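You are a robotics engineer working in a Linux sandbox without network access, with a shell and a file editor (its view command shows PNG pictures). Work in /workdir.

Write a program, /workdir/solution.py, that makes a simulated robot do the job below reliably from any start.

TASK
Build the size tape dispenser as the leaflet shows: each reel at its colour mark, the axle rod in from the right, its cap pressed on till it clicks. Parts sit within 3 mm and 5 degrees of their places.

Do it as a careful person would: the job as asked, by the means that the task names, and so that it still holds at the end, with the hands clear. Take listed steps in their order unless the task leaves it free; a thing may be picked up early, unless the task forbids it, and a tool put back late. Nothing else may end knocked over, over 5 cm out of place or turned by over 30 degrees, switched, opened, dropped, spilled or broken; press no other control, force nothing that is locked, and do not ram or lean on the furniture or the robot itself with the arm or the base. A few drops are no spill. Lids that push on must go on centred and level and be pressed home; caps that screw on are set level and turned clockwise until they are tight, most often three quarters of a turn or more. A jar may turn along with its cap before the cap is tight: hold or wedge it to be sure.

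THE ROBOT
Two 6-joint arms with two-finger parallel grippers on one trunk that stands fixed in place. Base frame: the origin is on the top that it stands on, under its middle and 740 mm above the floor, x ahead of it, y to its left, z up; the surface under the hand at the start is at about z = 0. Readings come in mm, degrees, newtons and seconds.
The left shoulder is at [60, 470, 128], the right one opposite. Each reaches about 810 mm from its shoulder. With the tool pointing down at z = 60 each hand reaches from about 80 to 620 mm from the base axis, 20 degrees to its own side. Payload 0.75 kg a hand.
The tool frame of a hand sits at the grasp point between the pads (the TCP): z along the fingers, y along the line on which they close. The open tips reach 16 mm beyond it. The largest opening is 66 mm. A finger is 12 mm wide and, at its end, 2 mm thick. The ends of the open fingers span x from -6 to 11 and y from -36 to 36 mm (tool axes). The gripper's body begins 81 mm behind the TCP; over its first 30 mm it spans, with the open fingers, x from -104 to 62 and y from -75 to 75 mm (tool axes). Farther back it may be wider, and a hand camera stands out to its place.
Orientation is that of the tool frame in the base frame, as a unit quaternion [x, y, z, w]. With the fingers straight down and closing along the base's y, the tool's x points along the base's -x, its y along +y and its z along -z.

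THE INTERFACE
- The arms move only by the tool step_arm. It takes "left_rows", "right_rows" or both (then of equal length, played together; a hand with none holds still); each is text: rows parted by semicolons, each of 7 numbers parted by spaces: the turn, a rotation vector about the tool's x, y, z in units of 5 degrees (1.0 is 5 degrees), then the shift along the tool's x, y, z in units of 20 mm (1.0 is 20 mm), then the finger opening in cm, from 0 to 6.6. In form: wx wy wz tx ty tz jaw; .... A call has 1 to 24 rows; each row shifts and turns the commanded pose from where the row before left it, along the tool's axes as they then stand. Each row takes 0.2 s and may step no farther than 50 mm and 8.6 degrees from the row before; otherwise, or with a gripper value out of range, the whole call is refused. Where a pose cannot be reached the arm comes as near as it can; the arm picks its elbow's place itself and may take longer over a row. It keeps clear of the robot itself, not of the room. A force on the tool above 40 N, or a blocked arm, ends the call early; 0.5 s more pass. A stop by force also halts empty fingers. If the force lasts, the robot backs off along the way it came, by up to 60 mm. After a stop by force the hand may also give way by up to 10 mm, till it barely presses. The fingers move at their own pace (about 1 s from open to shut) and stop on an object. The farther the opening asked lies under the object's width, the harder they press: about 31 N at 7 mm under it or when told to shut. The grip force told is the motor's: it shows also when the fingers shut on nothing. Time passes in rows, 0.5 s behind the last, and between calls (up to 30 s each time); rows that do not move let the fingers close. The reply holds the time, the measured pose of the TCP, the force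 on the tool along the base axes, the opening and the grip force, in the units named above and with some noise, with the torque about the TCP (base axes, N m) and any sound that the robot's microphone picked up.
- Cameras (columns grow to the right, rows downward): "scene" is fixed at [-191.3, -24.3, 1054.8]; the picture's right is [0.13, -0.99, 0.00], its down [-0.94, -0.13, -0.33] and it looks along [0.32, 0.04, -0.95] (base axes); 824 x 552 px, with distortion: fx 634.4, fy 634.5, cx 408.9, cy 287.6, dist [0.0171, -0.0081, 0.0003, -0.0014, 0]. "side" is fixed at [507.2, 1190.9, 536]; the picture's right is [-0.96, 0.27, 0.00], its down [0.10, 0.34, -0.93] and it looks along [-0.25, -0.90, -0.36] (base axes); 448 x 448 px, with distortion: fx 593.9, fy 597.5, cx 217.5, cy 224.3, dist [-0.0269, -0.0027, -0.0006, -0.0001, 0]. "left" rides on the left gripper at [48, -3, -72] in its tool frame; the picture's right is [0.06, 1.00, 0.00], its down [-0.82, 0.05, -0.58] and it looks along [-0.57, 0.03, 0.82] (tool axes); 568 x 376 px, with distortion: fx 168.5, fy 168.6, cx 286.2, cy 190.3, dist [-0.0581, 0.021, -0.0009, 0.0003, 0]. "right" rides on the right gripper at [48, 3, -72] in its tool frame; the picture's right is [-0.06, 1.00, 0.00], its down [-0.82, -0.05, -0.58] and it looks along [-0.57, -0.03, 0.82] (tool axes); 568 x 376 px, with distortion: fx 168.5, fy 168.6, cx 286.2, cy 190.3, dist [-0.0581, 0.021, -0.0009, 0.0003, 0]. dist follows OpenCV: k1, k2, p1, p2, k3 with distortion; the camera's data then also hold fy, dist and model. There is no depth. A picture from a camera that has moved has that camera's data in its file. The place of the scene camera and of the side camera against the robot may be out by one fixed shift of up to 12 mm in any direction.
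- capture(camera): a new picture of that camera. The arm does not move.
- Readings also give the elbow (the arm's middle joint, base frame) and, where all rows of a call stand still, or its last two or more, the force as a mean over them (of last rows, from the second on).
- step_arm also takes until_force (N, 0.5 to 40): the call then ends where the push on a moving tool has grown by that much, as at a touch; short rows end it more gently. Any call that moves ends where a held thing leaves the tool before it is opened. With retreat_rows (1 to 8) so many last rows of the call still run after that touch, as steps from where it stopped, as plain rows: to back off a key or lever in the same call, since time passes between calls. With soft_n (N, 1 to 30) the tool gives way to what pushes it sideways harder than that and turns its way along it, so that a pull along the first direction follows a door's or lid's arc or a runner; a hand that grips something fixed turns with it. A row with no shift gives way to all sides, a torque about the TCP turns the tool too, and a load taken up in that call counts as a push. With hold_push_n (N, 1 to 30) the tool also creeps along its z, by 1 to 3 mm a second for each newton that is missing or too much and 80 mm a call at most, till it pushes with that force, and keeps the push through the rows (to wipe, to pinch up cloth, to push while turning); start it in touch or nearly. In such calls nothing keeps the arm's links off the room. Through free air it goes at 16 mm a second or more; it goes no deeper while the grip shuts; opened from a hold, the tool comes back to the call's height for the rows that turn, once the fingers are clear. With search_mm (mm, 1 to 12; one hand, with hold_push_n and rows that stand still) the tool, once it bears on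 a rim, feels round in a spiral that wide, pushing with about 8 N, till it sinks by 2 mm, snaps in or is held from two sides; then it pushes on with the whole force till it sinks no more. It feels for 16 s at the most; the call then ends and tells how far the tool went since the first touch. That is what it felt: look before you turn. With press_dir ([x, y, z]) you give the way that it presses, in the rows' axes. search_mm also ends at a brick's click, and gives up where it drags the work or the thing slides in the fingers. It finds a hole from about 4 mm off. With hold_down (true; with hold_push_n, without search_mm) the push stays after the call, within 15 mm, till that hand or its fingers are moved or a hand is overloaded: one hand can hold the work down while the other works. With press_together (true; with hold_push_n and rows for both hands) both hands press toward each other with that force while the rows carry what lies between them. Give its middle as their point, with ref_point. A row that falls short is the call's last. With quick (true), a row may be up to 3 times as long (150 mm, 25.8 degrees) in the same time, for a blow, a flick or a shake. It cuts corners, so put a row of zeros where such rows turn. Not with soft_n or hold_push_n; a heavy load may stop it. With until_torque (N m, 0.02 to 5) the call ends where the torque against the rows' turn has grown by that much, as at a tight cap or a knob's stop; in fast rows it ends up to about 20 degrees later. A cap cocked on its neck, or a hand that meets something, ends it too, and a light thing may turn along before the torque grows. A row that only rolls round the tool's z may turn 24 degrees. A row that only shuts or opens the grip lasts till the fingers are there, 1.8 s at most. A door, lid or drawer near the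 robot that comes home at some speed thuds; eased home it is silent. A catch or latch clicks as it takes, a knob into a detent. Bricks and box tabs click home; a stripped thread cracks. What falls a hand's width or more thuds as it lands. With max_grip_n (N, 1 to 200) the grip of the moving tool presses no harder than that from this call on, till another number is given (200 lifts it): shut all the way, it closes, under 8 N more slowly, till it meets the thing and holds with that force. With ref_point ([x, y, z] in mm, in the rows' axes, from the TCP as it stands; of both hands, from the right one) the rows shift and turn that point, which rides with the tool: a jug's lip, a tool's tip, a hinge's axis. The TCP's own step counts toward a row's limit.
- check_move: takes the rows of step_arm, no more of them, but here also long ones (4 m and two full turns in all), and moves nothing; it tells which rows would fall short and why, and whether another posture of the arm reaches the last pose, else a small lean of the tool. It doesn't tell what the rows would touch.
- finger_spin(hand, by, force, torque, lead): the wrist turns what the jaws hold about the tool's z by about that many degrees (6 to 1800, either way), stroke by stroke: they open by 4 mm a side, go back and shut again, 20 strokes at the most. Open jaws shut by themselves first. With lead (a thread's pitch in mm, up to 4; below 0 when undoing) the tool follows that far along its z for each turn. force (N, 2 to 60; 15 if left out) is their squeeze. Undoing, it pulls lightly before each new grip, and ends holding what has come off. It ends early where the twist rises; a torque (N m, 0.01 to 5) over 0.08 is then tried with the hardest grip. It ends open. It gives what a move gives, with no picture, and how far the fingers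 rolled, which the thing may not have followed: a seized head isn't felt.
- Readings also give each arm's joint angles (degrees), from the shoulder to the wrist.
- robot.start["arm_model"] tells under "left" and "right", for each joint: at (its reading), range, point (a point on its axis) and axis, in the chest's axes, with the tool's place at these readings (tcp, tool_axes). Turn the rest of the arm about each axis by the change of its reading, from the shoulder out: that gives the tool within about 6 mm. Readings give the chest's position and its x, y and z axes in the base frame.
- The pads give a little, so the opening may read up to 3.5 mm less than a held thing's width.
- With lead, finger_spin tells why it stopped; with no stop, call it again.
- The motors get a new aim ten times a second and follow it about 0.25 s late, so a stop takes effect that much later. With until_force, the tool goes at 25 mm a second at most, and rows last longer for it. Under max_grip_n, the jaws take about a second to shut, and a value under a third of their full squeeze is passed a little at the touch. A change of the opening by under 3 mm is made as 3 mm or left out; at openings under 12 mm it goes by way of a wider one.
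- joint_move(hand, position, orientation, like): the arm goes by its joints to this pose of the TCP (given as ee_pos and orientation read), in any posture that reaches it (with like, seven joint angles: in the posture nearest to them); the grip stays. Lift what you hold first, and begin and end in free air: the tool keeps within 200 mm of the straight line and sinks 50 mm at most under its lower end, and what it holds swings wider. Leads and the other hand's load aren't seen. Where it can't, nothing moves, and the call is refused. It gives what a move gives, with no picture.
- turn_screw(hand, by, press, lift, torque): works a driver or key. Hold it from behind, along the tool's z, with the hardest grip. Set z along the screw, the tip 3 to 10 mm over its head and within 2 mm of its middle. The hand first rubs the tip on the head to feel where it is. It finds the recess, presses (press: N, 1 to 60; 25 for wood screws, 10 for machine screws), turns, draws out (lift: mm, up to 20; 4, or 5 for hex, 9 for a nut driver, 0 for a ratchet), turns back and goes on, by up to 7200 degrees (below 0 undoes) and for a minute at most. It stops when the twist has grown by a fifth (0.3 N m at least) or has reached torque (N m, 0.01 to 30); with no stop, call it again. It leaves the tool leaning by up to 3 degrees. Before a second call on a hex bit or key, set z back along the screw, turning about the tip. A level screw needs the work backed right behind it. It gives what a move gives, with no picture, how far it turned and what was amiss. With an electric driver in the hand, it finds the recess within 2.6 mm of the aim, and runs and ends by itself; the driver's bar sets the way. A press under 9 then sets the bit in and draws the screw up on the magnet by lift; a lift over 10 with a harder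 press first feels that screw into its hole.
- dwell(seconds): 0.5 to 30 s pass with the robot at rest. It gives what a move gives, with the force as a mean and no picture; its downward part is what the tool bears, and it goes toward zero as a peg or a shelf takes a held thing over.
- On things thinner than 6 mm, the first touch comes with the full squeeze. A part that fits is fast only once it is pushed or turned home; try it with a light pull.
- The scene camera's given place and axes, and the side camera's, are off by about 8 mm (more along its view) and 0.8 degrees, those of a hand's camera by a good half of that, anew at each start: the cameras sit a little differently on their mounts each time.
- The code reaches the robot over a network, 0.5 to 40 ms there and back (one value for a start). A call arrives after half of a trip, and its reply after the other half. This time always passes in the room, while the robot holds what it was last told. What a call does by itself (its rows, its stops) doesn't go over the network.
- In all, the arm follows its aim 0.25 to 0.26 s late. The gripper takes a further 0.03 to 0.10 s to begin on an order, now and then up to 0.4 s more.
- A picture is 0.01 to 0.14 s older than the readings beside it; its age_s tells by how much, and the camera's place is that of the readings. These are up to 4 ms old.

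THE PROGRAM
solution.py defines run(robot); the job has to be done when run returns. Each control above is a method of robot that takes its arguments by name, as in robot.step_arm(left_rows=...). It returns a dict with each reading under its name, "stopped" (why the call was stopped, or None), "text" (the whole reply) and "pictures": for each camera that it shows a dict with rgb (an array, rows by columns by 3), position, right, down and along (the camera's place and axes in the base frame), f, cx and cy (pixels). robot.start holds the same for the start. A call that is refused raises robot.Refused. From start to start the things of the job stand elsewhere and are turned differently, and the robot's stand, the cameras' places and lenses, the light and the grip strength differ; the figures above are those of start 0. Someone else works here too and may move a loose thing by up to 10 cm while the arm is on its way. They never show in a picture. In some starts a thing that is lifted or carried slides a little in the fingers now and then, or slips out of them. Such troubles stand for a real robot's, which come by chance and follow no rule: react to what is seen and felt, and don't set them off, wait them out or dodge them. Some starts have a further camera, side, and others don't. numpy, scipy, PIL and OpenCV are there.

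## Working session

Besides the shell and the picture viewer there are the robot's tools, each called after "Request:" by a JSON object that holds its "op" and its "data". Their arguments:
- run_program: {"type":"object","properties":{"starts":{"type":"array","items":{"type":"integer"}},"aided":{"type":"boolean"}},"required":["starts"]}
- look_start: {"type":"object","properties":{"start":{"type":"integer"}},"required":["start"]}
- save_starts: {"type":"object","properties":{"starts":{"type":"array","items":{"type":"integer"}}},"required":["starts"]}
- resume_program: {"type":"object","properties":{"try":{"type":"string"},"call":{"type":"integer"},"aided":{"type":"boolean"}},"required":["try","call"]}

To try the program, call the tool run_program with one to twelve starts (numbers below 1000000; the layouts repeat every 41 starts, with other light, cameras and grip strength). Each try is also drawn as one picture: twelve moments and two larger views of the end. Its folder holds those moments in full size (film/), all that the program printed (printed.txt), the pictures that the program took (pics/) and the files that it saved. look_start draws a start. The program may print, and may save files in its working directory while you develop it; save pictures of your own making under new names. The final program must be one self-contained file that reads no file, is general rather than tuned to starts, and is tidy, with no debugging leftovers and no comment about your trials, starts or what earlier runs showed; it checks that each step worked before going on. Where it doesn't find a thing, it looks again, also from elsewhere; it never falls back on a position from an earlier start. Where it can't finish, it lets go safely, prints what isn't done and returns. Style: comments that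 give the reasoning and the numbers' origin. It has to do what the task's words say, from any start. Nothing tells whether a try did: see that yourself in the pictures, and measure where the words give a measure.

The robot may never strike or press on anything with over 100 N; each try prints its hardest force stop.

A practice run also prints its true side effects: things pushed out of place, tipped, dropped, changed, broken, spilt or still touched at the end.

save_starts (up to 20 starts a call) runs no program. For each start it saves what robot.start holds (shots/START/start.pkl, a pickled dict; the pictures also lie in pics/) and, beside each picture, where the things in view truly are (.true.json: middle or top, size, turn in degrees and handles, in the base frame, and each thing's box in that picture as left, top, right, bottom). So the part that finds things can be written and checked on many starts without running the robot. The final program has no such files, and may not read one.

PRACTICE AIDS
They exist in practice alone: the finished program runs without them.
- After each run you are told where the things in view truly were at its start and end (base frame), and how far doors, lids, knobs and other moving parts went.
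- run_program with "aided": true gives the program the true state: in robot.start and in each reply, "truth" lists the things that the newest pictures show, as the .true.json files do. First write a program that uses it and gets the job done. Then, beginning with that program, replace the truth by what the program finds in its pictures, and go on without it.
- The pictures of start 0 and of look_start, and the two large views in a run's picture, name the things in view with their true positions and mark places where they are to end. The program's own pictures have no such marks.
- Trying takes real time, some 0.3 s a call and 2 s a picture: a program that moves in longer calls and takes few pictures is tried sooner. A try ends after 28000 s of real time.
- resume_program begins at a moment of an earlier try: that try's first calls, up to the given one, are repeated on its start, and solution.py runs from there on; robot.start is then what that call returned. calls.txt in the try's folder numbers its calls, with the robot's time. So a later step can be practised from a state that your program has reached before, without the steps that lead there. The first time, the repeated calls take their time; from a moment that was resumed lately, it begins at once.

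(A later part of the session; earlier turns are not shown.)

```bash
cd /workdir && cat dev/make_final.sh && sh dev/make_final.sh; python dev/lint.py; wc -l solution.py; diff solution.py v/final1.py
```

```text
#!/bin/bash
cd /workdir; cat src/[1-9]*.py | grep -vE '^\s*(note|trace|checkpoint)\(|#dev$' > solution.py; python -m py_compile solution.py && echo final built
final built
unused def run
2368 solution.py
1718,1722d1717
<     def slack(self, part):
<         """How far a part is from its place in the ways that nothing holds it: along the base,
<         and a reel also across it, where its ribs leave it about 2 mm either way."""
<         return self.offset(part)[:3] * [part.kind == 'reel', 1, 0]
< 
1724,1725c1719,1720
<         """Moves the held part over the base to its place."""
<         arm.line(shift(*-self.base.T[:3, :3] @ self.slack(part)) @ arm.T, 1.5, touching=True)
---
>         """Moves the held part along the base to its place."""
>         arm.line(shift(*-self.offset(part)[1] * self.base.T[:3, 1]) @ arm.T, 1.5, touching=True)
1730c1725
<             if np.abs(self.slack(part)).max() > 0.7:
---
>             if abs(self.offset(part)[1]) > 0.7:
2275,2277d2269
<             return False
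<         # A reel can be off both ways at once; 2.5 mm leaves half a millimetre for the measurement.
<         if part.kind == 'reel' and norm(self.slack(part)) + spare > 2.5:
```

Request:
{"op": "run_program", "data": {"starts": [81,114,115,116,117,118,119,120,121,122,123,124], "aided": false}}

```text
start 81: the program ran to its end; ended at 1292 s after 850 calls; force stops 0; side effects: none; picture: runs/044_start81/film.png
truly, at the start (base frame, mm): tape dispenser base middle [329.0, 17.0, 14.0], turned -94.0 degrees; plywood divider middle [332.0, 370.0, 43.0], turned -94.0 degrees; plywood divider middle [330.0, 328.0, 43.0], turned -94.0 degrees; plywood divider middle [327.0, 286.0, 43.0], turned -94.0 degrees; plywood divider middle [324.0, 244.0, 43.0], turned -94.0 degrees; plywood divider middle [321.0, 203.0, 43.0], turned -94.0 degrees; size tape reel middle [359.0, -280.0, 20.0], turned -90.0 degrees; size tape reel middle [253.0, -190.0, 20.0], turned -105.0 degrees; size tape reel middle [359.0, -198.0, 20.0], turned -10.0 degrees; size tape reel middle [275.0, -280.0, 20.0], turned 30.0 degrees; axle rod middle [347.0, -415.0, 26.0], turned -90.0 degrees; guide roller middle [347.0, -339.0, 26.0], turned -90.0 degrees; guide roller middle [347.0, -377.0, 26.0], turned -90.0 degrees; end cap middle [453.0, -237.0, 18.0], turned -8.0 degrees; reel board middle [347.0, -300.0, 13.0], turned -90.0 degrees; tape dispenser leaflet middle [598.0, -23.0, 133.0], turned -92.0 degrees
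truly, at the end (base frame, mm): tape dispenser base middle [240.0, 21.0, 14.0], turned -111.0 degrees; plywood divider middle [273.0, 98.0, 48.0], turned -111.0 degrees; plywood divider middle [259.0, 58.0, 48.0], turned -111.0 degrees; plywood divider middle [244.0, 19.0, 48.0], turned -111.0 degrees; plywood divider middle [230.0, -20.0, 48.0], turned -111.0 degrees; plywood divider middle [215.0, -60.0, 48.0], turned -111.0 degrees; size tape reel middle [266.0, 78.0, 50.0], turned -21.0 degrees; size tape reel middle [253.0, 39.0, 50.0], turned -21.0 degrees; size tape reel middle [236.0, -1.0, 49.0], turned 160.0 degrees; size tape reel middle [223.0, -41.0, 50.0], turned 159.0 degrees; axle rod middle [244.0, 17.0, 49.0], turned -20.0 degrees; guide roller middle [279.0, 7.0, 77.0], turned -20.0 degrees; guide roller middle [209.0, 32.0, 77.0], turned -21.0 degrees; end cap middle [279.0, 112.0, 49.0], turned 160.0 degrees; hemmed pair of shorts middle [331.0, -576.0, 32.0], its own corners (two of the hem, then the upper outer ends) [[317.0, -557.0, 1.0], [319.0, -640.0, 1.0], [383.0, -636.0, 3.0], [384.0, -515.0, 2.0]], the middle of its top edge [394.0, -573.0, 2.0], 16% lying open; teal t-shirt middle [380.0, 584.0, 32.0], its own corners (two of the hem, then the upper outer ends) [[301.0, 580.0, 1.0], [373.0, 588.0, 1.0], [429.0, 486.0, 1.0], [325.0, 661.0, 1.0]], the middle of its top edge [464.0, 562.0, 5.0], 20% lying open
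Looking again: the views of the base do not agree, as if it had been moved.
The dispenser is built.

start 114: the program ran to its end; ended at 1259 s after 855 calls; force stops 0; side effects: none; picture: runs/044_start114/film.png
truly, at the start (base frame, mm): tape dispenser base middle [337.0, 0.0, 14.0], turned -90.0 degrees; plywood divider middle [324.0, 375.0, 43.0], turned -92.0 degrees; plywood divider middle [322.0, 334.0, 43.0], turned -92.0 degrees; plywood divider middle [321.0, 292.0, 43.0], turned -92.0 degrees; plywood divider middle [320.0, 250.0, 43.0], turned -92.0 degrees; plywood divider middle [318.0, 208.0, 43.0], turned -92.0 degrees; size tape reel middle [359.0, -280.0, 20.0], turned -90.0 degrees; size tape reel middle [96.0, -121.0, 12.0], turned -154.0 degrees; size tape reel middle [359.0, -198.0, 20.0], turned -10.0 degrees; size tape reel middle [111.0, -318.0, 12.0], turned 163.0 degrees; axle rod middle [347.0, -415.0, 26.0], turned -90.0 degrees; guide roller middle [347.0, -339.0, 26.0], turned -90.0 degrees; guide roller middle [347.0, -377.0, 26.0], turned -90.0 degrees; end cap middle [420.0, -273.0, 18.0], turned 93.0 degrees; reel board middle [347.0, -300.0, 13.0], turned -90.0 degrees; tape dispenser leaflet middle [600.0, 16.0, 133.0], turned -91.0 degrees
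truly, at the end (base frame, mm): tape dispenser base middle [337.0, 0.0, 14.0], turned -90.0 degrees; plywood divider middle [341.0, 84.0, 48.0], turned -90.0 degrees; plywood divider middle [341.0, 42.0, 48.0], turned -90.0 degrees; plywood divider middle [341.0, 0.0, 48.0], turned -90.0 degrees; plywood divider middle [341.0, -42.0, 48.0], turned -90.0 degrees; plywood divider middle [341.0, -84.0, 48.0], turned -90.0 degrees; size tape reel middle [342.0, 64.0, 50.0], turned -1.0 degrees; size tape reel middle [342.0, 20.0, 50.0], turned 179.0 degrees; size tape reel middle [342.0, -22.0, 49.0], turned 0.0 degrees; size tape reel middle [341.0, -63.0, 49.0], turned -2.0 degrees; axle rod middle [341.0, -2.0, 49.0], turned 0.0 degrees; guide roller middle [378.0, -1.0, 77.0], turned 0.0 degrees; guide roller middle [304.0, -1.0, 77.0], turned 0.0 degrees; end cap middle [341.0, 99.0, 49.0], turned 0.0 degrees; hemmed pair of shorts middle [331.0, -576.0, 32.0], its own corners (two of the hem, then the upper outer ends) [[317.0, -557.0, 1.0], [319.0, -640.0, 1.0], [383.0, -636.0, 3.0], [384.0, -515.0, 2.0]], the middle of its top edge [394.0, -573.0, 2.0], 16% lying open; teal t-shirt middle [380.0, 584.0, 32.0], its own corners (two of the hem, then the upper outer ends) [[301.0, 580.0, 1.0], [373.0, 588.0, 1.0], [429.0, 486.0, 1.0], [325.0, 661.0, 1.0]], the middle of its top edge [464.0, 562.0, 5.0], 20% lying open
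Looking again: the right arm was stopped: stopped in row 1 (right hand): the force on the tool changed by as much as was asked; the commanded pose now lies on the row's line, as far along as the tool got.
The dispenser is built.

start 115: the program ran to its end; ended at 1309 s after 862 calls; force stops 0; side effects: none; picture: runs/044_start115/film.png
truly, at the start (base frame, mm): tape dispenser base middle [337.0, 0.0, 14.0], turned -90.0 degrees; plywood divider middle [323.0, 372.0, 43.0], turned -91.0 degrees; plywood divider middle [323.0, 330.0, 43.0], turned -91.0 degrees; plywood divider middle [322.0, 289.0, 43.0], turned -91.0 degrees; plywood divider middle [321.0, 247.0, 43.0], turned -91.0 degrees; plywood divider middle [320.0, 205.0, 43.0], turned -91.0 degrees; size tape reel middle [359.0, -280.0, 20.0], turned -90.0 degrees; size tape reel middle [275.0, -198.0, 20.0], turned -50.0 degrees; size tape reel middle [401.0, -178.0, 20.0], turned -4.0 degrees; size tape reel middle [275.0, -280.0, 20.0], turned 30.0 degrees; axle rod middle [347.0, -415.0, 26.0], turned -90.0 degrees; guide roller middle [347.0, -339.0, 26.0], turned -90.0 degrees; guide roller middle [347.0, -377.0, 26.0], turned -90.0 degrees; end cap middle [561.0, -256.0, 10.0], turned 13.0 degrees; tape dispenser leaflet middle [603.0, 1.0, 133.0], turned -87.0 degrees; divider holder middle [322.0, 289.0, 10.0], turned -91.0 degrees
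truly, at the end (base frame, mm): tape dispenser base middle [337.0, 0.0, 14.0], turned -90.0 degrees; plywood divider middle [340.0, 84.0, 48.0], turned -90.0 degrees; plywood divider middle [341.0, 42.0, 48.0], turned -90.0 degrees; plywood divider middle [341.0, 0.0, 48.0], turned -90.0 degrees; plywood divider middle [342.0, -42.0, 48.0], turned -90.0 degrees; plywood divider middle [342.0, -84.0, 48.0], turned -90.0 degrees; size tape reel middle [341.0, 64.0, 50.0], turned 178.0 degrees; size tape reel middle [341.0, 21.0, 49.0], turned 0.0 degrees; size tape reel middle [343.0, -21.0, 50.0], turned 0.0 degrees; size tape reel middle [341.0, -63.0, 49.0], turned -179.0 degrees; axle rod middle [342.0, -2.0, 49.0], turned 1.0 degrees; guide roller middle [378.0, 0.0, 77.0], turned 1.0 degrees; guide roller middle [304.0, -2.0, 77.0], turned 1.0 degrees; end cap middle [341.0, 99.0, 49.0], turned 180.0 degrees; hemmed pair of shorts middle [331.0, -576.0, 32.0], its own corners (two of the hem, then the upper outer ends) [[317.0, -557.0, 1.0], [319.0, -640.0, 1.0], [383.0, -636.0, 3.0], [384.0, -515.0, 2.0]], the middle of its top edge [394.0, -573.0, 2.0], 16% lying open; teal t-shirt middle [380.0, 584.0, 32.0], its own corners (two of the hem, then the upper outer ends) [[301.0, 580.0, 1.0], [373.0, 588.0, 1.0], [429.0, 486.0, 1.0], [325.0, 661.0, 1.0]], the middle of its top edge [464.0, 562.0, 5.0], 20% lying open
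The dispenser is built.

start 116: the program ran to its end; ended at 1092 s after 763 calls; force stops 0; side effects: none; picture: runs/044_start116/film.png
truly, at the start (base frame, mm): tape dispenser base middle [331.0, 16.0, 14.0], turned -97.0 degrees; plywood divider middle [327.0, 364.0, 43.0], turned -90.0 degrees; plywood divider middle [327.0, 322.0, 43.0], turned -90.0 degrees; plywood divider middle [327.0, 280.0, 43.0], turned -90.0 degrees; plywood divider middle [327.0, 238.0, 43.0], turned -90.0 degrees; plywood divider middle [327.0, 196.0, 43.0], turned -90.0 degrees; size tape reel middle [357.0, -277.0, 20.0], turned -95.0 degrees; size tape reel middle [270.0, -160.0, 20.0], turned -10.0 degrees; size tape reel middle [392.0, -183.0, 20.0], turned 150.0 degrees; size tape reel middle [273.0, -269.0, 20.0], turned 25.0 degrees; axle rod middle [333.0, -410.0, 26.0], turned -95.0 degrees; guide roller middle [340.0, -335.0, 26.0], turned -95.0 degrees; guide roller middle [336.0, -373.0, 26.0], turned -95.0 degrees; end cap middle [453.0, -269.0, 18.0], turned -118.0 degrees; reel board middle [343.0, -295.0, 13.0], turned -95.0 degrees; tape dispenser leaflet middle [600.0, -3.0, 133.0], turned -86.0 degrees
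truly, at the end (base frame, mm): tape dispenser base middle [331.0, 17.0, 14.0], turned -97.0 degrees; plywood divider middle [345.0, 100.0, 48.0], turned -97.0 degrees; plywood divider middle [340.0, 59.0, 48.0], turned -97.0 degrees; plywood divider middle [335.0, 16.0, 48.0], turned -97.0 degrees; plywood divider middle [330.0, -25.0, 48.0], turned -97.0 degrees; plywood divider middle [325.0, -67.0, 48.0], turned -97.0 degrees; size tape reel middle [343.0, 80.0, 50.0], turned -8.0 degrees; size tape reel middle [336.0, 38.0, 50.0], turned -6.0 degrees; size tape reel middle [333.0, -4.0, 49.0], turned 173.0 degrees; size tape reel middle [325.0, -46.0, 50.0], turned 173.0 degrees; axle rod middle [335.0, 14.0, 49.0], turned -7.0 degrees; guide roller middle [371.0, 12.0, 77.0], turned -7.0 degrees; guide roller middle [298.0, 21.0, 77.0], turned -7.0 degrees; end cap middle [347.0, 115.0, 49.0], turned -8.0 degrees; hemmed pair of shorts middle [331.0, -576.0, 32.0], its own corners (two of the hem, then the upper outer ends) [[317.0, -557.0, 1.0], [319.0, -640.0, 1.0], [383.0, -636.0, 3.0], [384.0, -515.0, 2.0]], the middle of its top edge [394.0, -573.0, 2.0], 16% lying open; teal t-shirt middle [380.0, 584.0, 32.0], its own corners (two of the hem, then the upper outer ends) [[301.0, 580.0, 1.0], [373.0, 588.0, 1.0], [429.0, 486.0, 1.0], [325.0, 661.0, 1.0]], the middle of its top edge [464.0, 562.0, 5.0], 20% lying open
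The dispenser is built.

start 117: the program ran to its end; ended at 1118 s after 744 calls; force stops 0; side effects: none; picture: runs/044_start117/film.png
truly, at the start (base frame, mm): tape dispenser base middle [329.0, 6.0, 14.0], turned -92.0 degrees; plywood divider middle [324.0, 370.0, 43.0], turned -90.0 degrees; plywood divider middle [324.0, 328.0, 43.0], turned -90.0 degrees; plywood divider middle [324.0, 286.0, 43.0], turned -90.0 degrees; plywood divider middle [324.0, 244.0, 43.0], turned -90.0 degrees; plywood divider middle [324.0, 202.0, 43.0], turned -90.0 degrees; size tape reel middle [367.0, -284.0, 20.0], turned -89.0 degrees; size tape reel middle [279.0, -186.0, 20.0], turned 72.0 degrees; size tape reel middle [361.0, -168.0, 20.0], turned 91.0 degrees; size tape reel middle [283.0, -286.0, 20.0], turned 31.0 degrees; axle rod middle [358.0, -420.0, 26.0], turned -89.0 degrees; guide roller middle [356.0, -344.0, 26.0], turned -89.0 degrees; guide roller middle [357.0, -382.0, 26.0], turned -89.0 degrees; end cap middle [426.0, -305.0, 18.0], turned 87.0 degrees; reel board middle [355.0, -304.0, 13.0], turned -89.0 degrees; tape dispenser leaflet middle [603.0, -22.0, 133.0], turned -89.0 degrees
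truly, at the end (base frame, mm): tape dispenser base middle [329.0, 7.0, 14.0], turned -92.0 degrees; plywood divider middle [335.0, 91.0, 48.0], turned -92.0 degrees; plywood divider middle [334.0, 49.0, 48.0], turned -92.0 degrees; plywood divider middle [333.0, 7.0, 48.0], turned -92.0 degrees; plywood divider middle [331.0, -35.0, 48.0], turned -92.0 degrees; plywood divider middle [330.0, -77.0, 48.0], turned -92.0 degrees; size tape reel middle [334.0, 70.0, 50.0], turned -2.0 degrees; size tape reel middle [333.0, 26.0, 50.0], turned 178.0 degrees; size tape reel middle [332.0, -15.0, 50.0], turned 0.0 degrees; size tape reel middle [331.0, -57.0, 49.0], turned 178.0 degrees; axle rod middle [333.0, 4.0, 49.0], turned -2.0 degrees; guide roller middle [370.0, 7.0, 77.0], turned -2.0 degrees; guide roller middle [295.0, 9.0, 77.0], turned -2.0 degrees; end cap middle [336.0, 106.0, 49.0], turned 178.0 degrees; hemmed pair of shorts middle [332.0, -576.0, 32.0], its own corners (two of the hem, then the upper outer ends) [[317.0, -557.0, 1.0], [319.0, -639.0, 1.0], [383.0, -635.0, 3.0], [384.0, -515.0, 2.0]], the middle of its top edge [394.0, -573.0, 2.0], 16% lying open; teal t-shirt middle [380.0, 585.0, 32.0], its own corners (two of the hem, then the upper outer ends) [[301.0, 580.0, 1.0], [373.0, 588.0, 1.0], [429.0, 486.0, 1.0], [325.0, 661.0, 1.0]], the middle of its top edge [464.0, 562.0, 5.0], 20% lying open
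The dispenser is built.

start 118: the program ran to its end; ended at 1520 s after 1003 calls; force stops 0; side effects: none; picture: runs/044_start118/film.png
truly, at the start (base frame, mm): tape dispenser base middle [330.0, -9.0, 14.0], turned -91.0 degrees; plywood divider middle [327.0, 364.0, 43.0], turned -90.0 degrees; plywood divider middle [327.0, 322.0, 43.0], turned -90.0 degrees; plywood divider middle [327.0, 280.0, 43.0], turned -90.0 degrees; plywood divider middle [327.0, 238.0, 43.0], turned -90.0 degrees; plywood divider middle [327.0, 196.0, 43.0], turned -90.0 degrees; size tape reel middle [359.0, -280.0, 20.0], turned -90.0 degrees; size tape reel middle [275.0, -198.0, 20.0], turned -50.0 degrees; size tape reel middle [359.0, -198.0, 20.0], turned -10.0 degrees; size tape reel middle [99.0, -304.0, 12.0], turned -86.0 degrees; axle rod middle [347.0, -415.0, 26.0], turned -90.0 degrees; guide roller middle [347.0, -339.0, 26.0], turned -90.0 degrees; guide roller middle [347.0, -377.0, 26.0], turned -90.0 degrees; end cap middle [456.0, -268.0, 18.0], turned 165.0 degrees; reel board middle [347.0, -300.0, 13.0], turned -90.0 degrees; tape dispenser leaflet middle [583.0, 9.0, 133.0], turned -88.0 degrees
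truly, at the end (base frame, mm): tape dispenser base middle [330.0, -9.0, 14.0], turned -91.0 degrees; plywood divider middle [336.0, 75.0, 48.0], turned -91.0 degrees; plywood divider middle [336.0, 33.0, 48.0], turned -91.0 degrees; plywood divider middle [335.0, -9.0, 48.0], turned -91.0 degrees; plywood divider middle [334.0, -51.0, 48.0], turned -91.0 degrees; plywood divider middle [333.0, -93.0, 48.0], turned -91.0 degrees; size tape reel middle [335.0, 53.0, 50.0], turned 179.0 degrees; size tape reel middle [336.0, 13.0, 50.0], turned -2.0 degrees; size tape reel middle [335.0, -29.0, 50.0], turned -1.0 degrees; size tape reel middle [333.0, -72.0, 49.0], turned -1.0 degrees; axle rod middle [335.0, -13.0, 49.0], turned -1.0 degrees; guide roller middle [372.0, -10.0, 77.0], turned -1.0 degrees; guide roller middle [298.0, -8.0, 77.0], turned -1.0 degrees; end cap middle [337.0, 88.0, 49.0], turned -1.0 degrees; hemmed pair of shorts middle [332.0, -576.0, 32.0], its own corners (two of the hem, then the upper outer ends) [[317.0, -557.0, 1.0], [319.0, -639.0, 1.0], [383.0, -635.0, 3.0], [384.0, -515.0, 2.0]], the middle of its top edge [394.0, -573.0, 2.0], 16% lying open; teal t-shirt middle [380.0, 585.0, 32.0], its own corners (two of the hem, then the upper outer ends) [[301.0, 580.0, 1.0], [373.0, 588.0, 1.0], [429.0, 486.0, 1.0], [325.0, 661.0, 1.0]], the middle of its top edge [464.0, 562.0, 5.0], 20% lying open
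Looking again: the red reel does not sit right.
The dispenser is built.

start 119: the program ran to its end; ended at 1443 s after 942 calls; force stops 0; side effects: none; picture: runs/044_start119/film.png
truly, at the start (base frame, mm): tape dispenser base middle [328.0, -8.0, 14.0], turned -88.0 degrees; plywood divider middle [332.0, 358.0, 43.0], turned -101.0 degrees; plywood divider middle [324.0, 317.0, 43.0], turned -101.0 degrees; plywood divider middle [316.0, 276.0, 43.0], turned -101.0 degrees; plywood divider middle [308.0, 235.0, 43.0], turned -101.0 degrees; plywood divider middle [300.0, 193.0, 43.0], turned -101.0 degrees; size tape reel middle [359.0, -280.0, 20.0], turned -90.0 degrees; size tape reel middle [290.0, -175.0, 20.0], turned 132.0 degrees; size tape reel middle [399.0, -181.0, 20.0], turned 61.0 degrees; size tape reel middle [275.0, -280.0, 20.0], turned 30.0 degrees; axle rod middle [347.0, -415.0, 26.0], turned -90.0 degrees; guide roller middle [347.0, -339.0, 26.0], turned -90.0 degrees; guide roller middle [347.0, -377.0, 26.0], turned -90.0 degrees; end cap middle [540.0, -300.0, 10.0], turned -19.0 degrees; reel board middle [347.0, -300.0, 13.0], turned -90.0 degrees; tape dispenser leaflet middle [604.0, -16.0, 133.0], turned -89.0 degrees
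truly, at the end (base frame, mm): tape dispenser base middle [405.0, -6.0, 14.0], turned -88.0 degrees; plywood divider middle [407.0, 77.0, 48.0], turned -88.0 degrees; plywood divider middle [408.0, 36.0, 48.0], turned -88.0 degrees; plywood divider middle [410.0, -6.0, 48.0], turned -88.0 degrees; plywood divider middle [411.0, -48.0, 48.0], turned -88.0 degrees; plywood divider middle [413.0, -90.0, 48.0], turned -88.0 degrees; size tape reel middle [406.0, 55.0, 50.0], turned 2.0 degrees; size tape reel middle [408.0, 14.0, 50.0], turned -178.0 degrees; size tape reel middle [410.0, -27.0, 49.0], turned 3.0 degrees; size tape reel middle [411.0, -69.0, 50.0], turned -178.0 degrees; axle rod middle [410.0, -10.0, 49.0], turned 2.0 degrees; guide roller middle [446.0, -4.0, 77.0], turned 2.0 degrees; guide roller middle [373.0, -8.0, 77.0], turned -178.0 degrees; end cap middle [406.0, 91.0, 49.0], turned -178.0 degrees; hemmed pair of shorts middle [332.0, -576.0, 32.0], its own corners (two of the hem, then the upper outer ends) [[317.0, -557.0, 1.0], [319.0, -639.0, 1.0], [383.0, -635.0, 3.0], [384.0, -515.0, 2.0]], the middle of its top edge [394.0, -573.0, 2.0], 16% lying open; teal t-shirt middle [380.0, 585.0, 32.0], its own corners (two of the hem, then the upper outer ends) [[301.0, 580.0, 1.0], [373.0, 588.0, 1.0], [429.0, 486.0, 1.0], [325.0, 661.0, 1.0]], the middle of its top edge [464.0, 562.0, 5.0], 20% lying open
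Looking again: the views of the base do not agree, as if it had been moved.
The dispenser is built.

start 120: the program ran to its end; ended at 1169 s after 789 calls; force stops 0; side effects: none; picture: runs/044_start120/film.png
truly, at the start (base frame, mm): tape dispenser base middle [287.0, 0.0, 14.0], turned -90.0 degrees; plywood divider middle [280.0, 366.0, 43.0], turned -93.0 degrees; plywood divider middle [278.0, 324.0, 43.0], turned -93.0 degrees; plywood divider middle [276.0, 282.0, 43.0], turned -93.0 degrees; plywood divider middle [274.0, 240.0, 43.0], turned -93.0 degrees; plywood divider middle [271.0, 198.0, 43.0], turned -93.0 degrees; size tape reel middle [309.0, -280.0, 20.0], turned -90.0 degrees; size tape reel middle [96.0, -138.0, 12.0], turned -130.0 degrees; size tape reel middle [320.0, -173.0, 20.0], turned -33.0 degrees; size tape reel middle [225.0, -280.0, 20.0], turned 30.0 degrees; axle rod middle [297.0, -415.0, 26.0], turned -90.0 degrees; guide roller middle [297.0, -339.0, 26.0], turned -90.0 degrees; guide roller middle [297.0, -377.0, 26.0], turned -90.0 degrees; end cap middle [370.0, -287.0, 18.0], turned -106.0 degrees; tape dispenser leaflet middle [544.0, -7.0, 133.0], turned -89.0 degrees; reel board middle [297.0, -300.0, 13.0], turned -90.0 degrees
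truly, at the end (base frame, mm): tape dispenser base middle [287.0, 0.0, 14.0], turned -90.0 degrees; plywood divider middle [291.0, 83.0, 48.0], turned -90.0 degrees; plywood divider middle [291.0, 42.0, 48.0], turned -90.0 degrees; plywood divider middle [291.0, 0.0, 48.0], turned -90.0 degrees; plywood divider middle [291.0, -41.0, 48.0], turned -90.0 degrees; plywood divider middle [291.0, -84.0, 48.0], turned -90.0 degrees; size tape reel middle [291.0, 62.0, 49.0], turned -179.0 degrees; size tape reel middle [290.0, 21.0, 50.0], turned -180.0 degrees; size tape reel middle [290.0, -22.0, 50.0], turned 180.0 degrees; size tape reel middle [292.0, -63.0, 50.0], turned -179.0 degrees; axle rod middle [291.0, -2.0, 49.0], turned 0.0 degrees; guide roller middle [328.0, -2.0, 77.0], turned 0.0 degrees; guide roller middle [254.0, 1.0, 77.0], turned 0.0 degrees; end cap middle [291.0, 99.0, 49.0], turned 0.0 degrees; hemmed pair of shorts middle [281.0, -576.0, 32.0], its own corners (two of the hem, then the upper outer ends) [[267.0, -557.0, 1.0], [269.0, -640.0, 1.0], [333.0, -636.0, 3.0], [334.0, -515.0, 2.0]], the middle of its top edge [344.0, -573.0, 2.0], 16% lying open; teal t-shirt middle [330.0, 584.0, 32.0], its own corners (two of the hem, then the upper outer ends) [[251.0, 580.0, 1.0], [323.0, 588.0, 1.0], [379.0, 486.0, 1.0], [275.0, 661.0, 1.0]], the middle of its top edge [414.0, 562.0, 5.0], 20% lying open
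The dispenser is built.

start 121: the program ran to its end; ended at 1261 s after 821 calls; force stops 0; side effects: none; picture: runs/044_start121/film.png
truly, at the start (base frame, mm): tape dispenser base middle [335.0, 21.0, 14.0], turned -96.0 degrees; plywood divider middle [327.0, 371.0, 43.0], turned -90.0 degrees; plywood divider middle [326.0, 329.0, 43.0], turned -90.0 degrees; plywood divider middle [326.0, 287.0, 43.0], turned -90.0 degrees; plywood divider middle [326.0, 245.0, 43.0], turned -90.0 degrees; plywood divider middle [326.0, 203.0, 43.0], turned -90.0 degrees; size tape reel middle [353.0, -284.0, 20.0], turned -87.0 degrees; size tape reel middle [174.0, -122.0, 12.0], turned -159.0 degrees; size tape reel middle [353.0, -168.0, 20.0], turned 160.0 degrees; size tape reel middle [269.0, -288.0, 20.0], turned 33.0 degrees; axle rod middle [348.0, -420.0, 26.0], turned -87.0 degrees; guide roller middle [344.0, -344.0, 26.0], turned -87.0 degrees; guide roller middle [346.0, -382.0, 26.0], turned -87.0 degrees; end cap middle [452.0, -261.0, 18.0], turned 107.0 degrees; reel board middle [342.0, -304.0, 13.0], turned -87.0 degrees; tape dispenser leaflet middle [588.0, 20.0, 133.0], turned -89.0 degrees
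truly, at the end (base frame, mm): tape dispenser base middle [335.0, 21.0, 14.0], turned -96.0 degrees; plywood divider middle [348.0, 104.0, 48.0], turned -96.0 degrees; plywood divider middle [344.0, 62.0, 48.0], turned -96.0 degrees; plywood divider middle [340.0, 20.0, 48.0], turned -96.0 degrees; plywood divider middle [335.0, -22.0, 48.0], turned -96.0 degrees; plywood divider middle [331.0, -64.0, 48.0], turned -96.0 degrees; size tape reel middle [345.0, 82.0, 50.0], turned -6.0 degrees; size tape reel middle [340.0, 41.0, 50.0], turned 174.0 degrees; size tape reel middle [337.0, -1.0, 49.0], turned -6.0 degrees; size tape reel middle [334.0, -43.0, 50.0], turned 174.0 degrees; axle rod middle [339.0, 17.0, 49.0], turned -6.0 degrees; guide roller middle [377.0, 16.0, 77.0], turned -6.0 degrees; guide roller middle [303.0, 23.0, 77.0], turned -6.0 degrees; end cap middle [349.0, 118.0, 49.0], turned -6.0 degrees; hemmed pair of shorts middle [332.0, -576.0, 32.0], its own corners (two of the hem, then the upper outer ends) [[317.0, -557.0, 1.0], [319.0, -639.0, 1.0], [383.0, -635.0, 3.0], [384.0, -515.0, 2.0]], the middle of its top edge [394.0, -573.0, 2.0], 16% lying open; teal t-shirt middle [380.0, 585.0, 32.0], its own corners (two of the hem, then the upper outer ends) [[301.0, 580.0, 1.0], [373.0, 588.0, 1.0], [429.0, 486.0, 1.0], [325.0, 661.0, 1.0]], the middle of its top edge [464.0, 562.0, 5.0], 20% lying open
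The dispenser is built.

start 122: the program ran to its end; ended at 1148 s after 757 calls; force stops 0; side effects: none; picture: runs/044_start122/film.png
truly, at the start (base frame, mm): tape dispenser base middle [329.0, 17.0, 14.0], turned -94.0 degrees; plywood divider middle [332.0, 370.0, 43.0], turned -94.0 degrees; plywood divider middle [329.0, 328.0, 43.0], turned -94.0 degrees; plywood divider middle [327.0, 286.0, 43.0], turned -94.0 degrees; plywood divider middle [324.0, 245.0, 43.0], turned -94.0 degrees; plywood divider middle [321.0, 203.0, 43.0], turned -94.0 degrees; size tape reel middle [359.0, -280.0, 20.0], turned -90.0 degrees; size tape reel middle [253.0, -190.0, 20.0], turned -105.0 degrees; size tape reel middle [359.0, -198.0, 20.0], turned -10.0 degrees; size tape reel middle [275.0, -280.0, 20.0], turned 30.0 degrees; axle rod middle [347.0, -415.0, 26.0], turned -90.0 degrees; guide roller middle [347.0, -339.0, 26.0], turned -90.0 degrees; guide roller middle [347.0, -377.0, 26.0], turned -90.0 degrees; end cap middle [453.0, -237.0, 18.0], turned -8.0 degrees; reel board middle [347.0, -300.0, 13.0], turned -90.0 degrees; tape dispenser leaflet middle [598.0, -23.0, 133.0], turned -92.0 degrees
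truly, at the end (base frame, mm): tape dispenser base middle [329.0, 17.0, 14.0], turned -94.0 degrees; plywood divider middle [339.0, 100.0, 48.0], turned -94.0 degrees; plywood divider middle [336.0, 58.0, 48.0], turned -94.0 degrees; plywood divider middle [333.0, 17.0, 48.0], turned -94.0 degrees; plywood divider middle [331.0, -25.0, 48.0], turned -94.0 degrees; plywood divider middle [328.0, -68.0, 48.0], turned -94.0 degrees; size tape reel middle [338.0, 80.0, 49.0], turned 176.0 degrees; size tape reel middle [336.0, 37.0, 50.0], turned 176.0 degrees; size tape reel middle [332.0, -4.0, 49.0], turned -4.0 degrees; size tape reel middle [329.0, -47.0, 49.0], turned 176.0 degrees; axle rod middle [333.0, 14.0, 49.0], turned -4.0 degrees; guide roller middle [371.0, 15.0, 77.0], turned -4.0 degrees; guide roller middle [296.0, 19.0, 77.0], turned -4.0 degrees; end cap middle [340.0, 115.0, 49.0], turned 176.0 degrees; hemmed pair of shorts middle [332.0, -576.0, 32.0], its own corners (two of the hem, then the upper outer ends) [[317.0, -557.0, 1.0], [319.0, -639.0, 1.0], [383.0, -635.0, 3.0], [384.0, -515.0, 2.0]], the middle of its top edge [394.0, -573.0, 2.0], 16% lying open; teal t-shirt middle [380.0, 585.0, 32.0], its own corners (two of the hem, then the upper outer ends) [[301.0, 580.0, 1.0], [373.0, 588.0, 1.0], [429.0, 486.0, 1.0], [325.0, 661.0, 1.0]], the middle of its top edge [464.0, 562.0, 5.0], 20% lying open
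The dispenser is built.

start 123: the program ran to its end; ended at 1210 s after 750 calls; force stops 0; side effects: none; picture: runs/044_start123/film.png
truly, at the start (base frame, mm): tape dispenser base middle [282.0, 63.0, 14.0], turned -87.0 degrees; plywood divider middle [277.0, 414.0, 43.0], turned -90.0 degrees; plywood divider middle [277.0, 372.0, 43.0], turned -90.0 degrees; plywood divider middle [277.0, 330.0, 43.0], turned -90.0 degrees; plywood divider middle [277.0, 288.0, 43.0], turned -90.0 degrees; plywood divider middle [277.0, 246.0, 43.0], turned -90.0 degrees; size tape reel middle [309.0, -230.0, 20.0], turned -90.0 degrees; size tape reel middle [159.0, -124.0, 16.0], turned -130.0 degrees; size tape reel middle [279.0, -142.0, 20.0], turned 60.0 degrees; size tape reel middle [63.0, -132.0, 12.0], turned 30.0 degrees; axle rod middle [297.0, -365.0, 26.0], turned -90.0 degrees; guide roller middle [297.0, -289.0, 26.0], turned -90.0 degrees; guide roller middle [297.0, -327.0, 26.0], turned -90.0 degrees; end cap middle [395.0, -174.0, 18.0], turned -56.0 degrees; reel board middle [297.0, -250.0, 13.0], turned -90.0 degrees; tape dispenser leaflet middle [555.0, 52.0, 133.0], turned -89.0 degrees
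truly, at the end (base frame, mm): tape dispenser base middle [282.0, 63.0, 14.0], turned -87.0 degrees; plywood divider middle [282.0, 148.0, 48.0], turned -87.0 degrees; plywood divider middle [284.0, 105.0, 48.0], turned -87.0 degrees; plywood divider middle [286.0, 64.0, 48.0], turned -87.0 degrees; plywood divider middle [288.0, 21.0, 48.0], turned -87.0 degrees; plywood divider middle [290.0, -20.0, 48.0], turned -87.0 degrees; size tape reel middle [284.0, 127.0, 50.0], turned -177.0 degrees; size tape reel middle [285.0, 85.0, 49.0], turned -177.0 degrees; size tape reel middle [286.0, 43.0, 50.0], turned -177.0 degrees; size tape reel middle [289.0, -1.0, 49.0], turned -177.0 degrees; axle rod middle [286.0, 62.0, 49.0], turned 3.0 degrees; guide roller middle [323.0, 65.0, 77.0], turned 3.0 degrees; guide roller middle [249.0, 61.0, 77.0], turned 3.0 degrees; end cap middle [281.0, 163.0, 49.0], turned -177.0 degrees; hemmed pair of shorts middle [281.0, -526.0, 32.0], its own corners (two of the hem, then the upper outer ends) [[267.0, -507.0, 1.0], [269.0, -590.0, 1.0], [333.0, -586.0, 3.0], [334.0, -465.0, 2.0]], the middle of its top edge [344.0, -523.0, 2.0], 16% lying open; teal t-shirt middle [330.0, 634.0, 32.0], its own corners (two of the hem, then the upper outer ends) [[251.0, 630.0, 1.0], [323.0, 638.0, 1.0], [379.0, 536.0, 1.0], [275.0, 711.0, 1.0]], the middle of its top edge [414.0, 612.0, 5.0], 20% lying open
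Looking again: the base is not where it was.
The dispenser is built.

start 124: the program ran to its end; ended at 1370 s after 883 calls; force stops 0; side effects: none; picture: runs/044_start124/film.png
truly, at the start (base frame, mm): tape dispenser base middle [281.0, 75.0, 14.0], turned -83.0 degrees; plywood divider middle [277.0, 414.0, 43.0], turned -90.0 degrees; plywood divider middle [277.0, 372.0, 43.0], turned -90.0 degrees; plywood divider middle [277.0, 330.0, 43.0], turned -90.0 degrees; plywood divider middle [277.0, 288.0, 43.0], turned -90.0 degrees; plywood divider middle [277.0, 246.0, 43.0], turned -90.0 degrees; size tape reel middle [309.0, -230.0, 20.0], turned -90.0 degrees; size tape reel middle [197.0, -132.0, 20.0], turned -142.0 degrees; size tape reel middle [309.0, -148.0, 20.0], turned -10.0 degrees; size tape reel middle [225.0, -230.0, 20.0], turned 30.0 degrees; axle rod middle [297.0, -365.0, 26.0], turned -90.0 degrees; guide roller middle [297.0, -289.0, 26.0], turned -90.0 degrees; guide roller middle [297.0, -327.0, 26.0], turned -90.0 degrees; end cap middle [545.0, -183.0, 10.0], turned 93.0 degrees; tape dispenser leaflet middle [533.0, 71.0, 133.0], turned -92.0 degrees; reel board middle [297.0, -250.0, 13.0], turned -90.0 degrees
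truly, at the end (base frame, mm): tape dispenser base middle [281.0, 75.0, 14.0], turned -83.0 degrees; plywood divider middle [275.0, 159.0, 48.0], turned -83.0 degrees; plywood divider middle [280.0, 117.0, 48.0], turned -83.0 degrees; plywood divider middle [286.0, 75.0, 48.0], turned -83.0 degrees; plywood divider middle [291.0, 33.0, 48.0], turned -83.0 degrees; plywood divider middle [296.0, -8.0, 48.0], turned -83.0 degrees; size tape reel middle [279.0, 137.0, 50.0], turned -173.0 degrees; size tape reel middle [284.0, 96.0, 50.0], turned -173.0 degrees; size tape reel middle [288.0, 55.0, 49.0], turned 6.0 degrees; size tape reel middle [292.0, 13.0, 50.0], turned -174.0 degrees; axle rod middle [286.0, 72.0, 49.0], turned 7.0 degrees; guide roller middle [322.0, 79.0, 77.0], turned 7.0 degrees; guide roller middle [249.0, 70.0, 77.0], turned 7.0 degrees; end cap middle [274.0, 172.0, 49.0], turned -173.0 degrees; hemmed pair of shorts middle [281.0, -526.0, 32.0], its own corners (two of the hem, then the upper outer ends) [[267.0, -507.0, 1.0], [269.0, -589.0, 1.0], [333.0, -585.0, 3.0], [334.0, -465.0, 2.0]], the middle of its top edge [344.0, -523.0, 2.0], 16% lying open; teal t-shirt middle [330.0, 634.0, 32.0], its own corners (two of the hem, then the upper outer ends) [[251.0, 630.0, 1.0], [323.0, 638.0, 1.0], [379.0, 536.0, 1.0], [275.0, 711.0, 1.0]], the middle of its top edge [414.0, 612.0, 5.0], 20% lying open
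Looking again: the right arm was stopped: stopped in row 3 (right hand): the held thing left the tool; the commanded pose is now the measured one.
The dispenser is built.
```

```bash
cd /workdir && cp solution.py v/final2.py && mkdir -p v/src_final2 && cp src/*.py v/src_final2/ && cat dev/judge.py && ls runs/044_start124 && python dev/judge.py <<'EOF'
81: 240 21 -111|273 98 48 -111 259 58 48 -111 244 19 48 -111 230 -20 48 -111 215 -60 48 -111|266 78 50 -21 253 39 50 -21 236 -1 49 160 223 -41 50 159|244 17 49 -20|279 7 77 -20 209 32 77 -21|279 112 49 160
114: 337 0 -90|341 84 48 -90 341 42 48 -90 341 0 48 -90 341 -42 48 -90 341 -84 48 -90|342 64 50 -1 342 20 50 179 342 -22 49 0 341 -63 49 -2|341 -2 49 0|378 -1 77 0 304 -1 77 0|341 99 49 0
115: 337 0 -90|340 84 48 -90 341 42 48 -90 341 0 48 -90 342 -42 48 -90 342 -84 48 -90|341 64 50 178 341 21 49 0 343 -21 50 0 341 -63 49 -179|342 -2 49 1|378 0 77 1 304 -2 77 1|341 99 49 180
116: 331 17 -97|345 100 48 -97 340 59 48 -97 335 16 48 -97 330 -25 48 -97 325 -67 48 -97|343 80 50 -8 336 38 50 -6 333 -4 49 173 325 -46 50 173|335 14 49 -7|371 12 77 -7 298 21 77 -7|347 115 49 -8
117: 329 7 -92|335 91 48 -92 334 49 48 -92 333 7 48 -92 331 -35 48 -92 330 -77 48 -92|334 70 50 -2 333 26 50 178 332 -15 50 0 331 -57 49 178|333 4 49 -2|370 7 77 -2 295 9 77 -2|336 106 49 178
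118: 330 -9 -91|336 75 48 -91 336 33 48 -91 335 -9 48 -91 334 -51 48 -91 333 -93 48 -91|335 53 50 179 336 13 50 -2 335 -29 50 -1 333 -72 49 -1|335 -13 49 -1|372 -10 77 -1 298 -8 77 -1|337 88 49 -1
119: 405 -6 -88|407 77 48 -88 408 36 48 -88 410 -6 48 -88 411 -48 48 -88 413 -90 48 -88|406 55 50 2 408 14 50 -178 410 -27 49 3 411 -69 50 -178|410 -10 49 2|446 -4 77 2 373 -8 77 -178|406 91 49 -178
120: 287 0 -90|291 83 48 -90 291 42 48 -90 291 0 48 -90 291 -41 48 -90 291 -84 48 -90|291 62 49 -179 290 21 50 -180 290 -22 50 180 292 -63 50 -179|291 -2 49 0|328 -2 77 0 254 1 77 0|291 99 49 0
121: 335 21 -96|348 104 48 -96 344 62 48 -96 340 20 48 -96 335 -22 48 -96 331 -64 48 -96|345 82 50 -6 340 41 50 174 337 -1 49 -6 334 -43 50 174|339 17 49 -6|377 16 77 -6 303 23 77 -6|349 118 49 -6
122: 329 17 -94|339 100 48 -94 336 58 48 -94 333 17 48 -94 331 -25 48 -94 328 -68 48 -94|338 80 49 176 336 37 50 176 332 -4 49 -4 329 -47 49 176|333 14 49 -4|371 15 77 -4 296 19 77 -4|340 115 49 176
123: 282 63 -87|282 148 48 -87 284 105 48 -87 286 64 48 -87 288 21 48 -87 290 -20 48 -87|284 127 50 -177 285 85 49 -177 286 43 50 -177 289 -1 49 -177|286 62 49 3|323 65 77 3 249 61 77 3|281 163 49 -177
124: 281 75 -83|275 159 48 -83 280 117 48 -83 286 75 48 -83 291 33 48 -83 296 -8 48 -83|279 137 50 -173 284 96 50 -173 288 55 49 6 292 13 50 -174|286 72 49 7|322 79 77 7 249 70 77 7|274 172 49 -173
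EOF
```

```text
import numpy as np,sys
# base x y yaw | 5 dividers | 4 reels | rod | 2 rollers | cap, each x y z yaw, copied from the tool's reply
def judge(text):
  for line in text.strip().split('\n'):
    s,rest=line.split(':');v=np.array(rest.replace('|',' ').split(),float);b,p=v[:3],v[3:].reshape(-1,4)
    a=np.radians(b[2]+90);R=np.array([[np.cos(a),np.sin(a)],[-np.sin(a),np.cos(a)]])
    want=np.array([(4.2,y,48) for y in(84,42,0,-42,-84)]+[(4.2,y,50) for y in(63,21,-21,-63)]+[(4.2,-2.5,50),(41.2,0,77),(-32.8,0,77),(4.2,98.5,50)])
    e=np.linalg.norm(np.c_[(p[:,:2]-b[:2])@R.T,p[:,2]]-want,axis=1);t=np.abs((p[:,3]-b[2]+45)%90-45)
    print(s,' '.join('%s %.1f/%d°'%(n,e[k].max(),t[k].max()) for n,k in dict(div=slice(0,5),reel=slice(5,9),rod=slice(9,10),roller=slice(10,12),cap=slice(12,13)).items()))
if __name__=='__main__': judge(sys.stdin.read())
calls.txt
film
film.png
pics
printed.txt
solution.py
81 div 1.6/0° reel 2.4/1° rod 1.4/1° roller 0.9/1° cap 1.2/1°
114 div 0.2/0° reel 1.6/2° rod 1.1/0° roller 1.0/0° cap 1.1/0°
115 div 1.2/0° reel 1.8/2° rod 1.4/1° roller 2.0/1° cap 1.1/0°
116 div 0.9/0° reel 2.5/1° rod 1.0/0° roller 0.9/0° cap 1.3/1°
117 div 1.1/0° reel 2.1/2° rod 1.1/0° roller 1.5/0° cap 1.4/0°
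118 div 1.1/0° reel 1.8/1° rod 1.9/0° roller 0.9/0° cap 2.0/0°
119 div 1.3/0° reel 2.3/1° rod 2.1/0° roller 1.2/0° cap 1.9/0°
120 div 1.0/0° reel 1.6/1° rod 1.1/0° roller 2.0/0° cap 1.1/0°
121 div 1.2/0° reel 1.7/0° rod 1.5/0° roller 1.6/0° cap 1.2/0°
122 div 1.1/0° reel 1.5/0° rod 1.0/0° roller 1.3/0° cap 1.0/0°
123 div 0.9/0° reel 1.7/0° rod 1.7/0° roller 0.4/0° cap 1.7/0°
124 div 1.1/0° reel 1.8/1° rod 1.5/0° roller 1.1/0° cap 1.8/0°
```

```bash
cd /workdir && for s in 81 114 115 116 117 118 119 120 121 122 123 124; do echo "== $s"; cat runs/044_start$s/printed.txt; grep -ciE 'thud' runs/044_start$s/calls.txt; done; head -5 runs/044_start124/calls.txt; grep -n -iE 'left the tool|thud|click' runs/044_start124/calls.txt | cut -c1-260 | head -20
```

```text
== 81
Looking again: the views of the base do not agree, as if it had been moved.
The dispenser is built.
0
== 114
Looking again: the right arm was stopped: stopped in row 1 (right hand): the force on the tool changed by as much as was asked; the commanded pose now lies on the row's line, as far along as the tool got.
The dispenser is built.
0
== 115
The dispenser is built.
0
== 116
The dispenser is built.
0
== 117
The dispenser is built.
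0
== 118
Looking again: the red reel does not sit right.
The dispenser is built.
0
== 119
Looking again: the views of the base do not agree, as if it had been moved.
The dispenser is built.
0
== 120
The dispenser is built.
0
== 121
The dispenser is built.
0
== 122
The dispenser is built.
0
== 123
Looking again: the base is not where it was.
The dispenser is built.
0
== 124
Looking again: the right arm was stopped: stopped in row 3 (right hand): the held thing left the tool; the commanded pose is now the measured one.
The dispenser is built.
0
1 2.1 s dwell
2 4.1 s dwell
3 4.8 s step_arm
4 8.7 s step_arm
5 9.4 s step_arm
```

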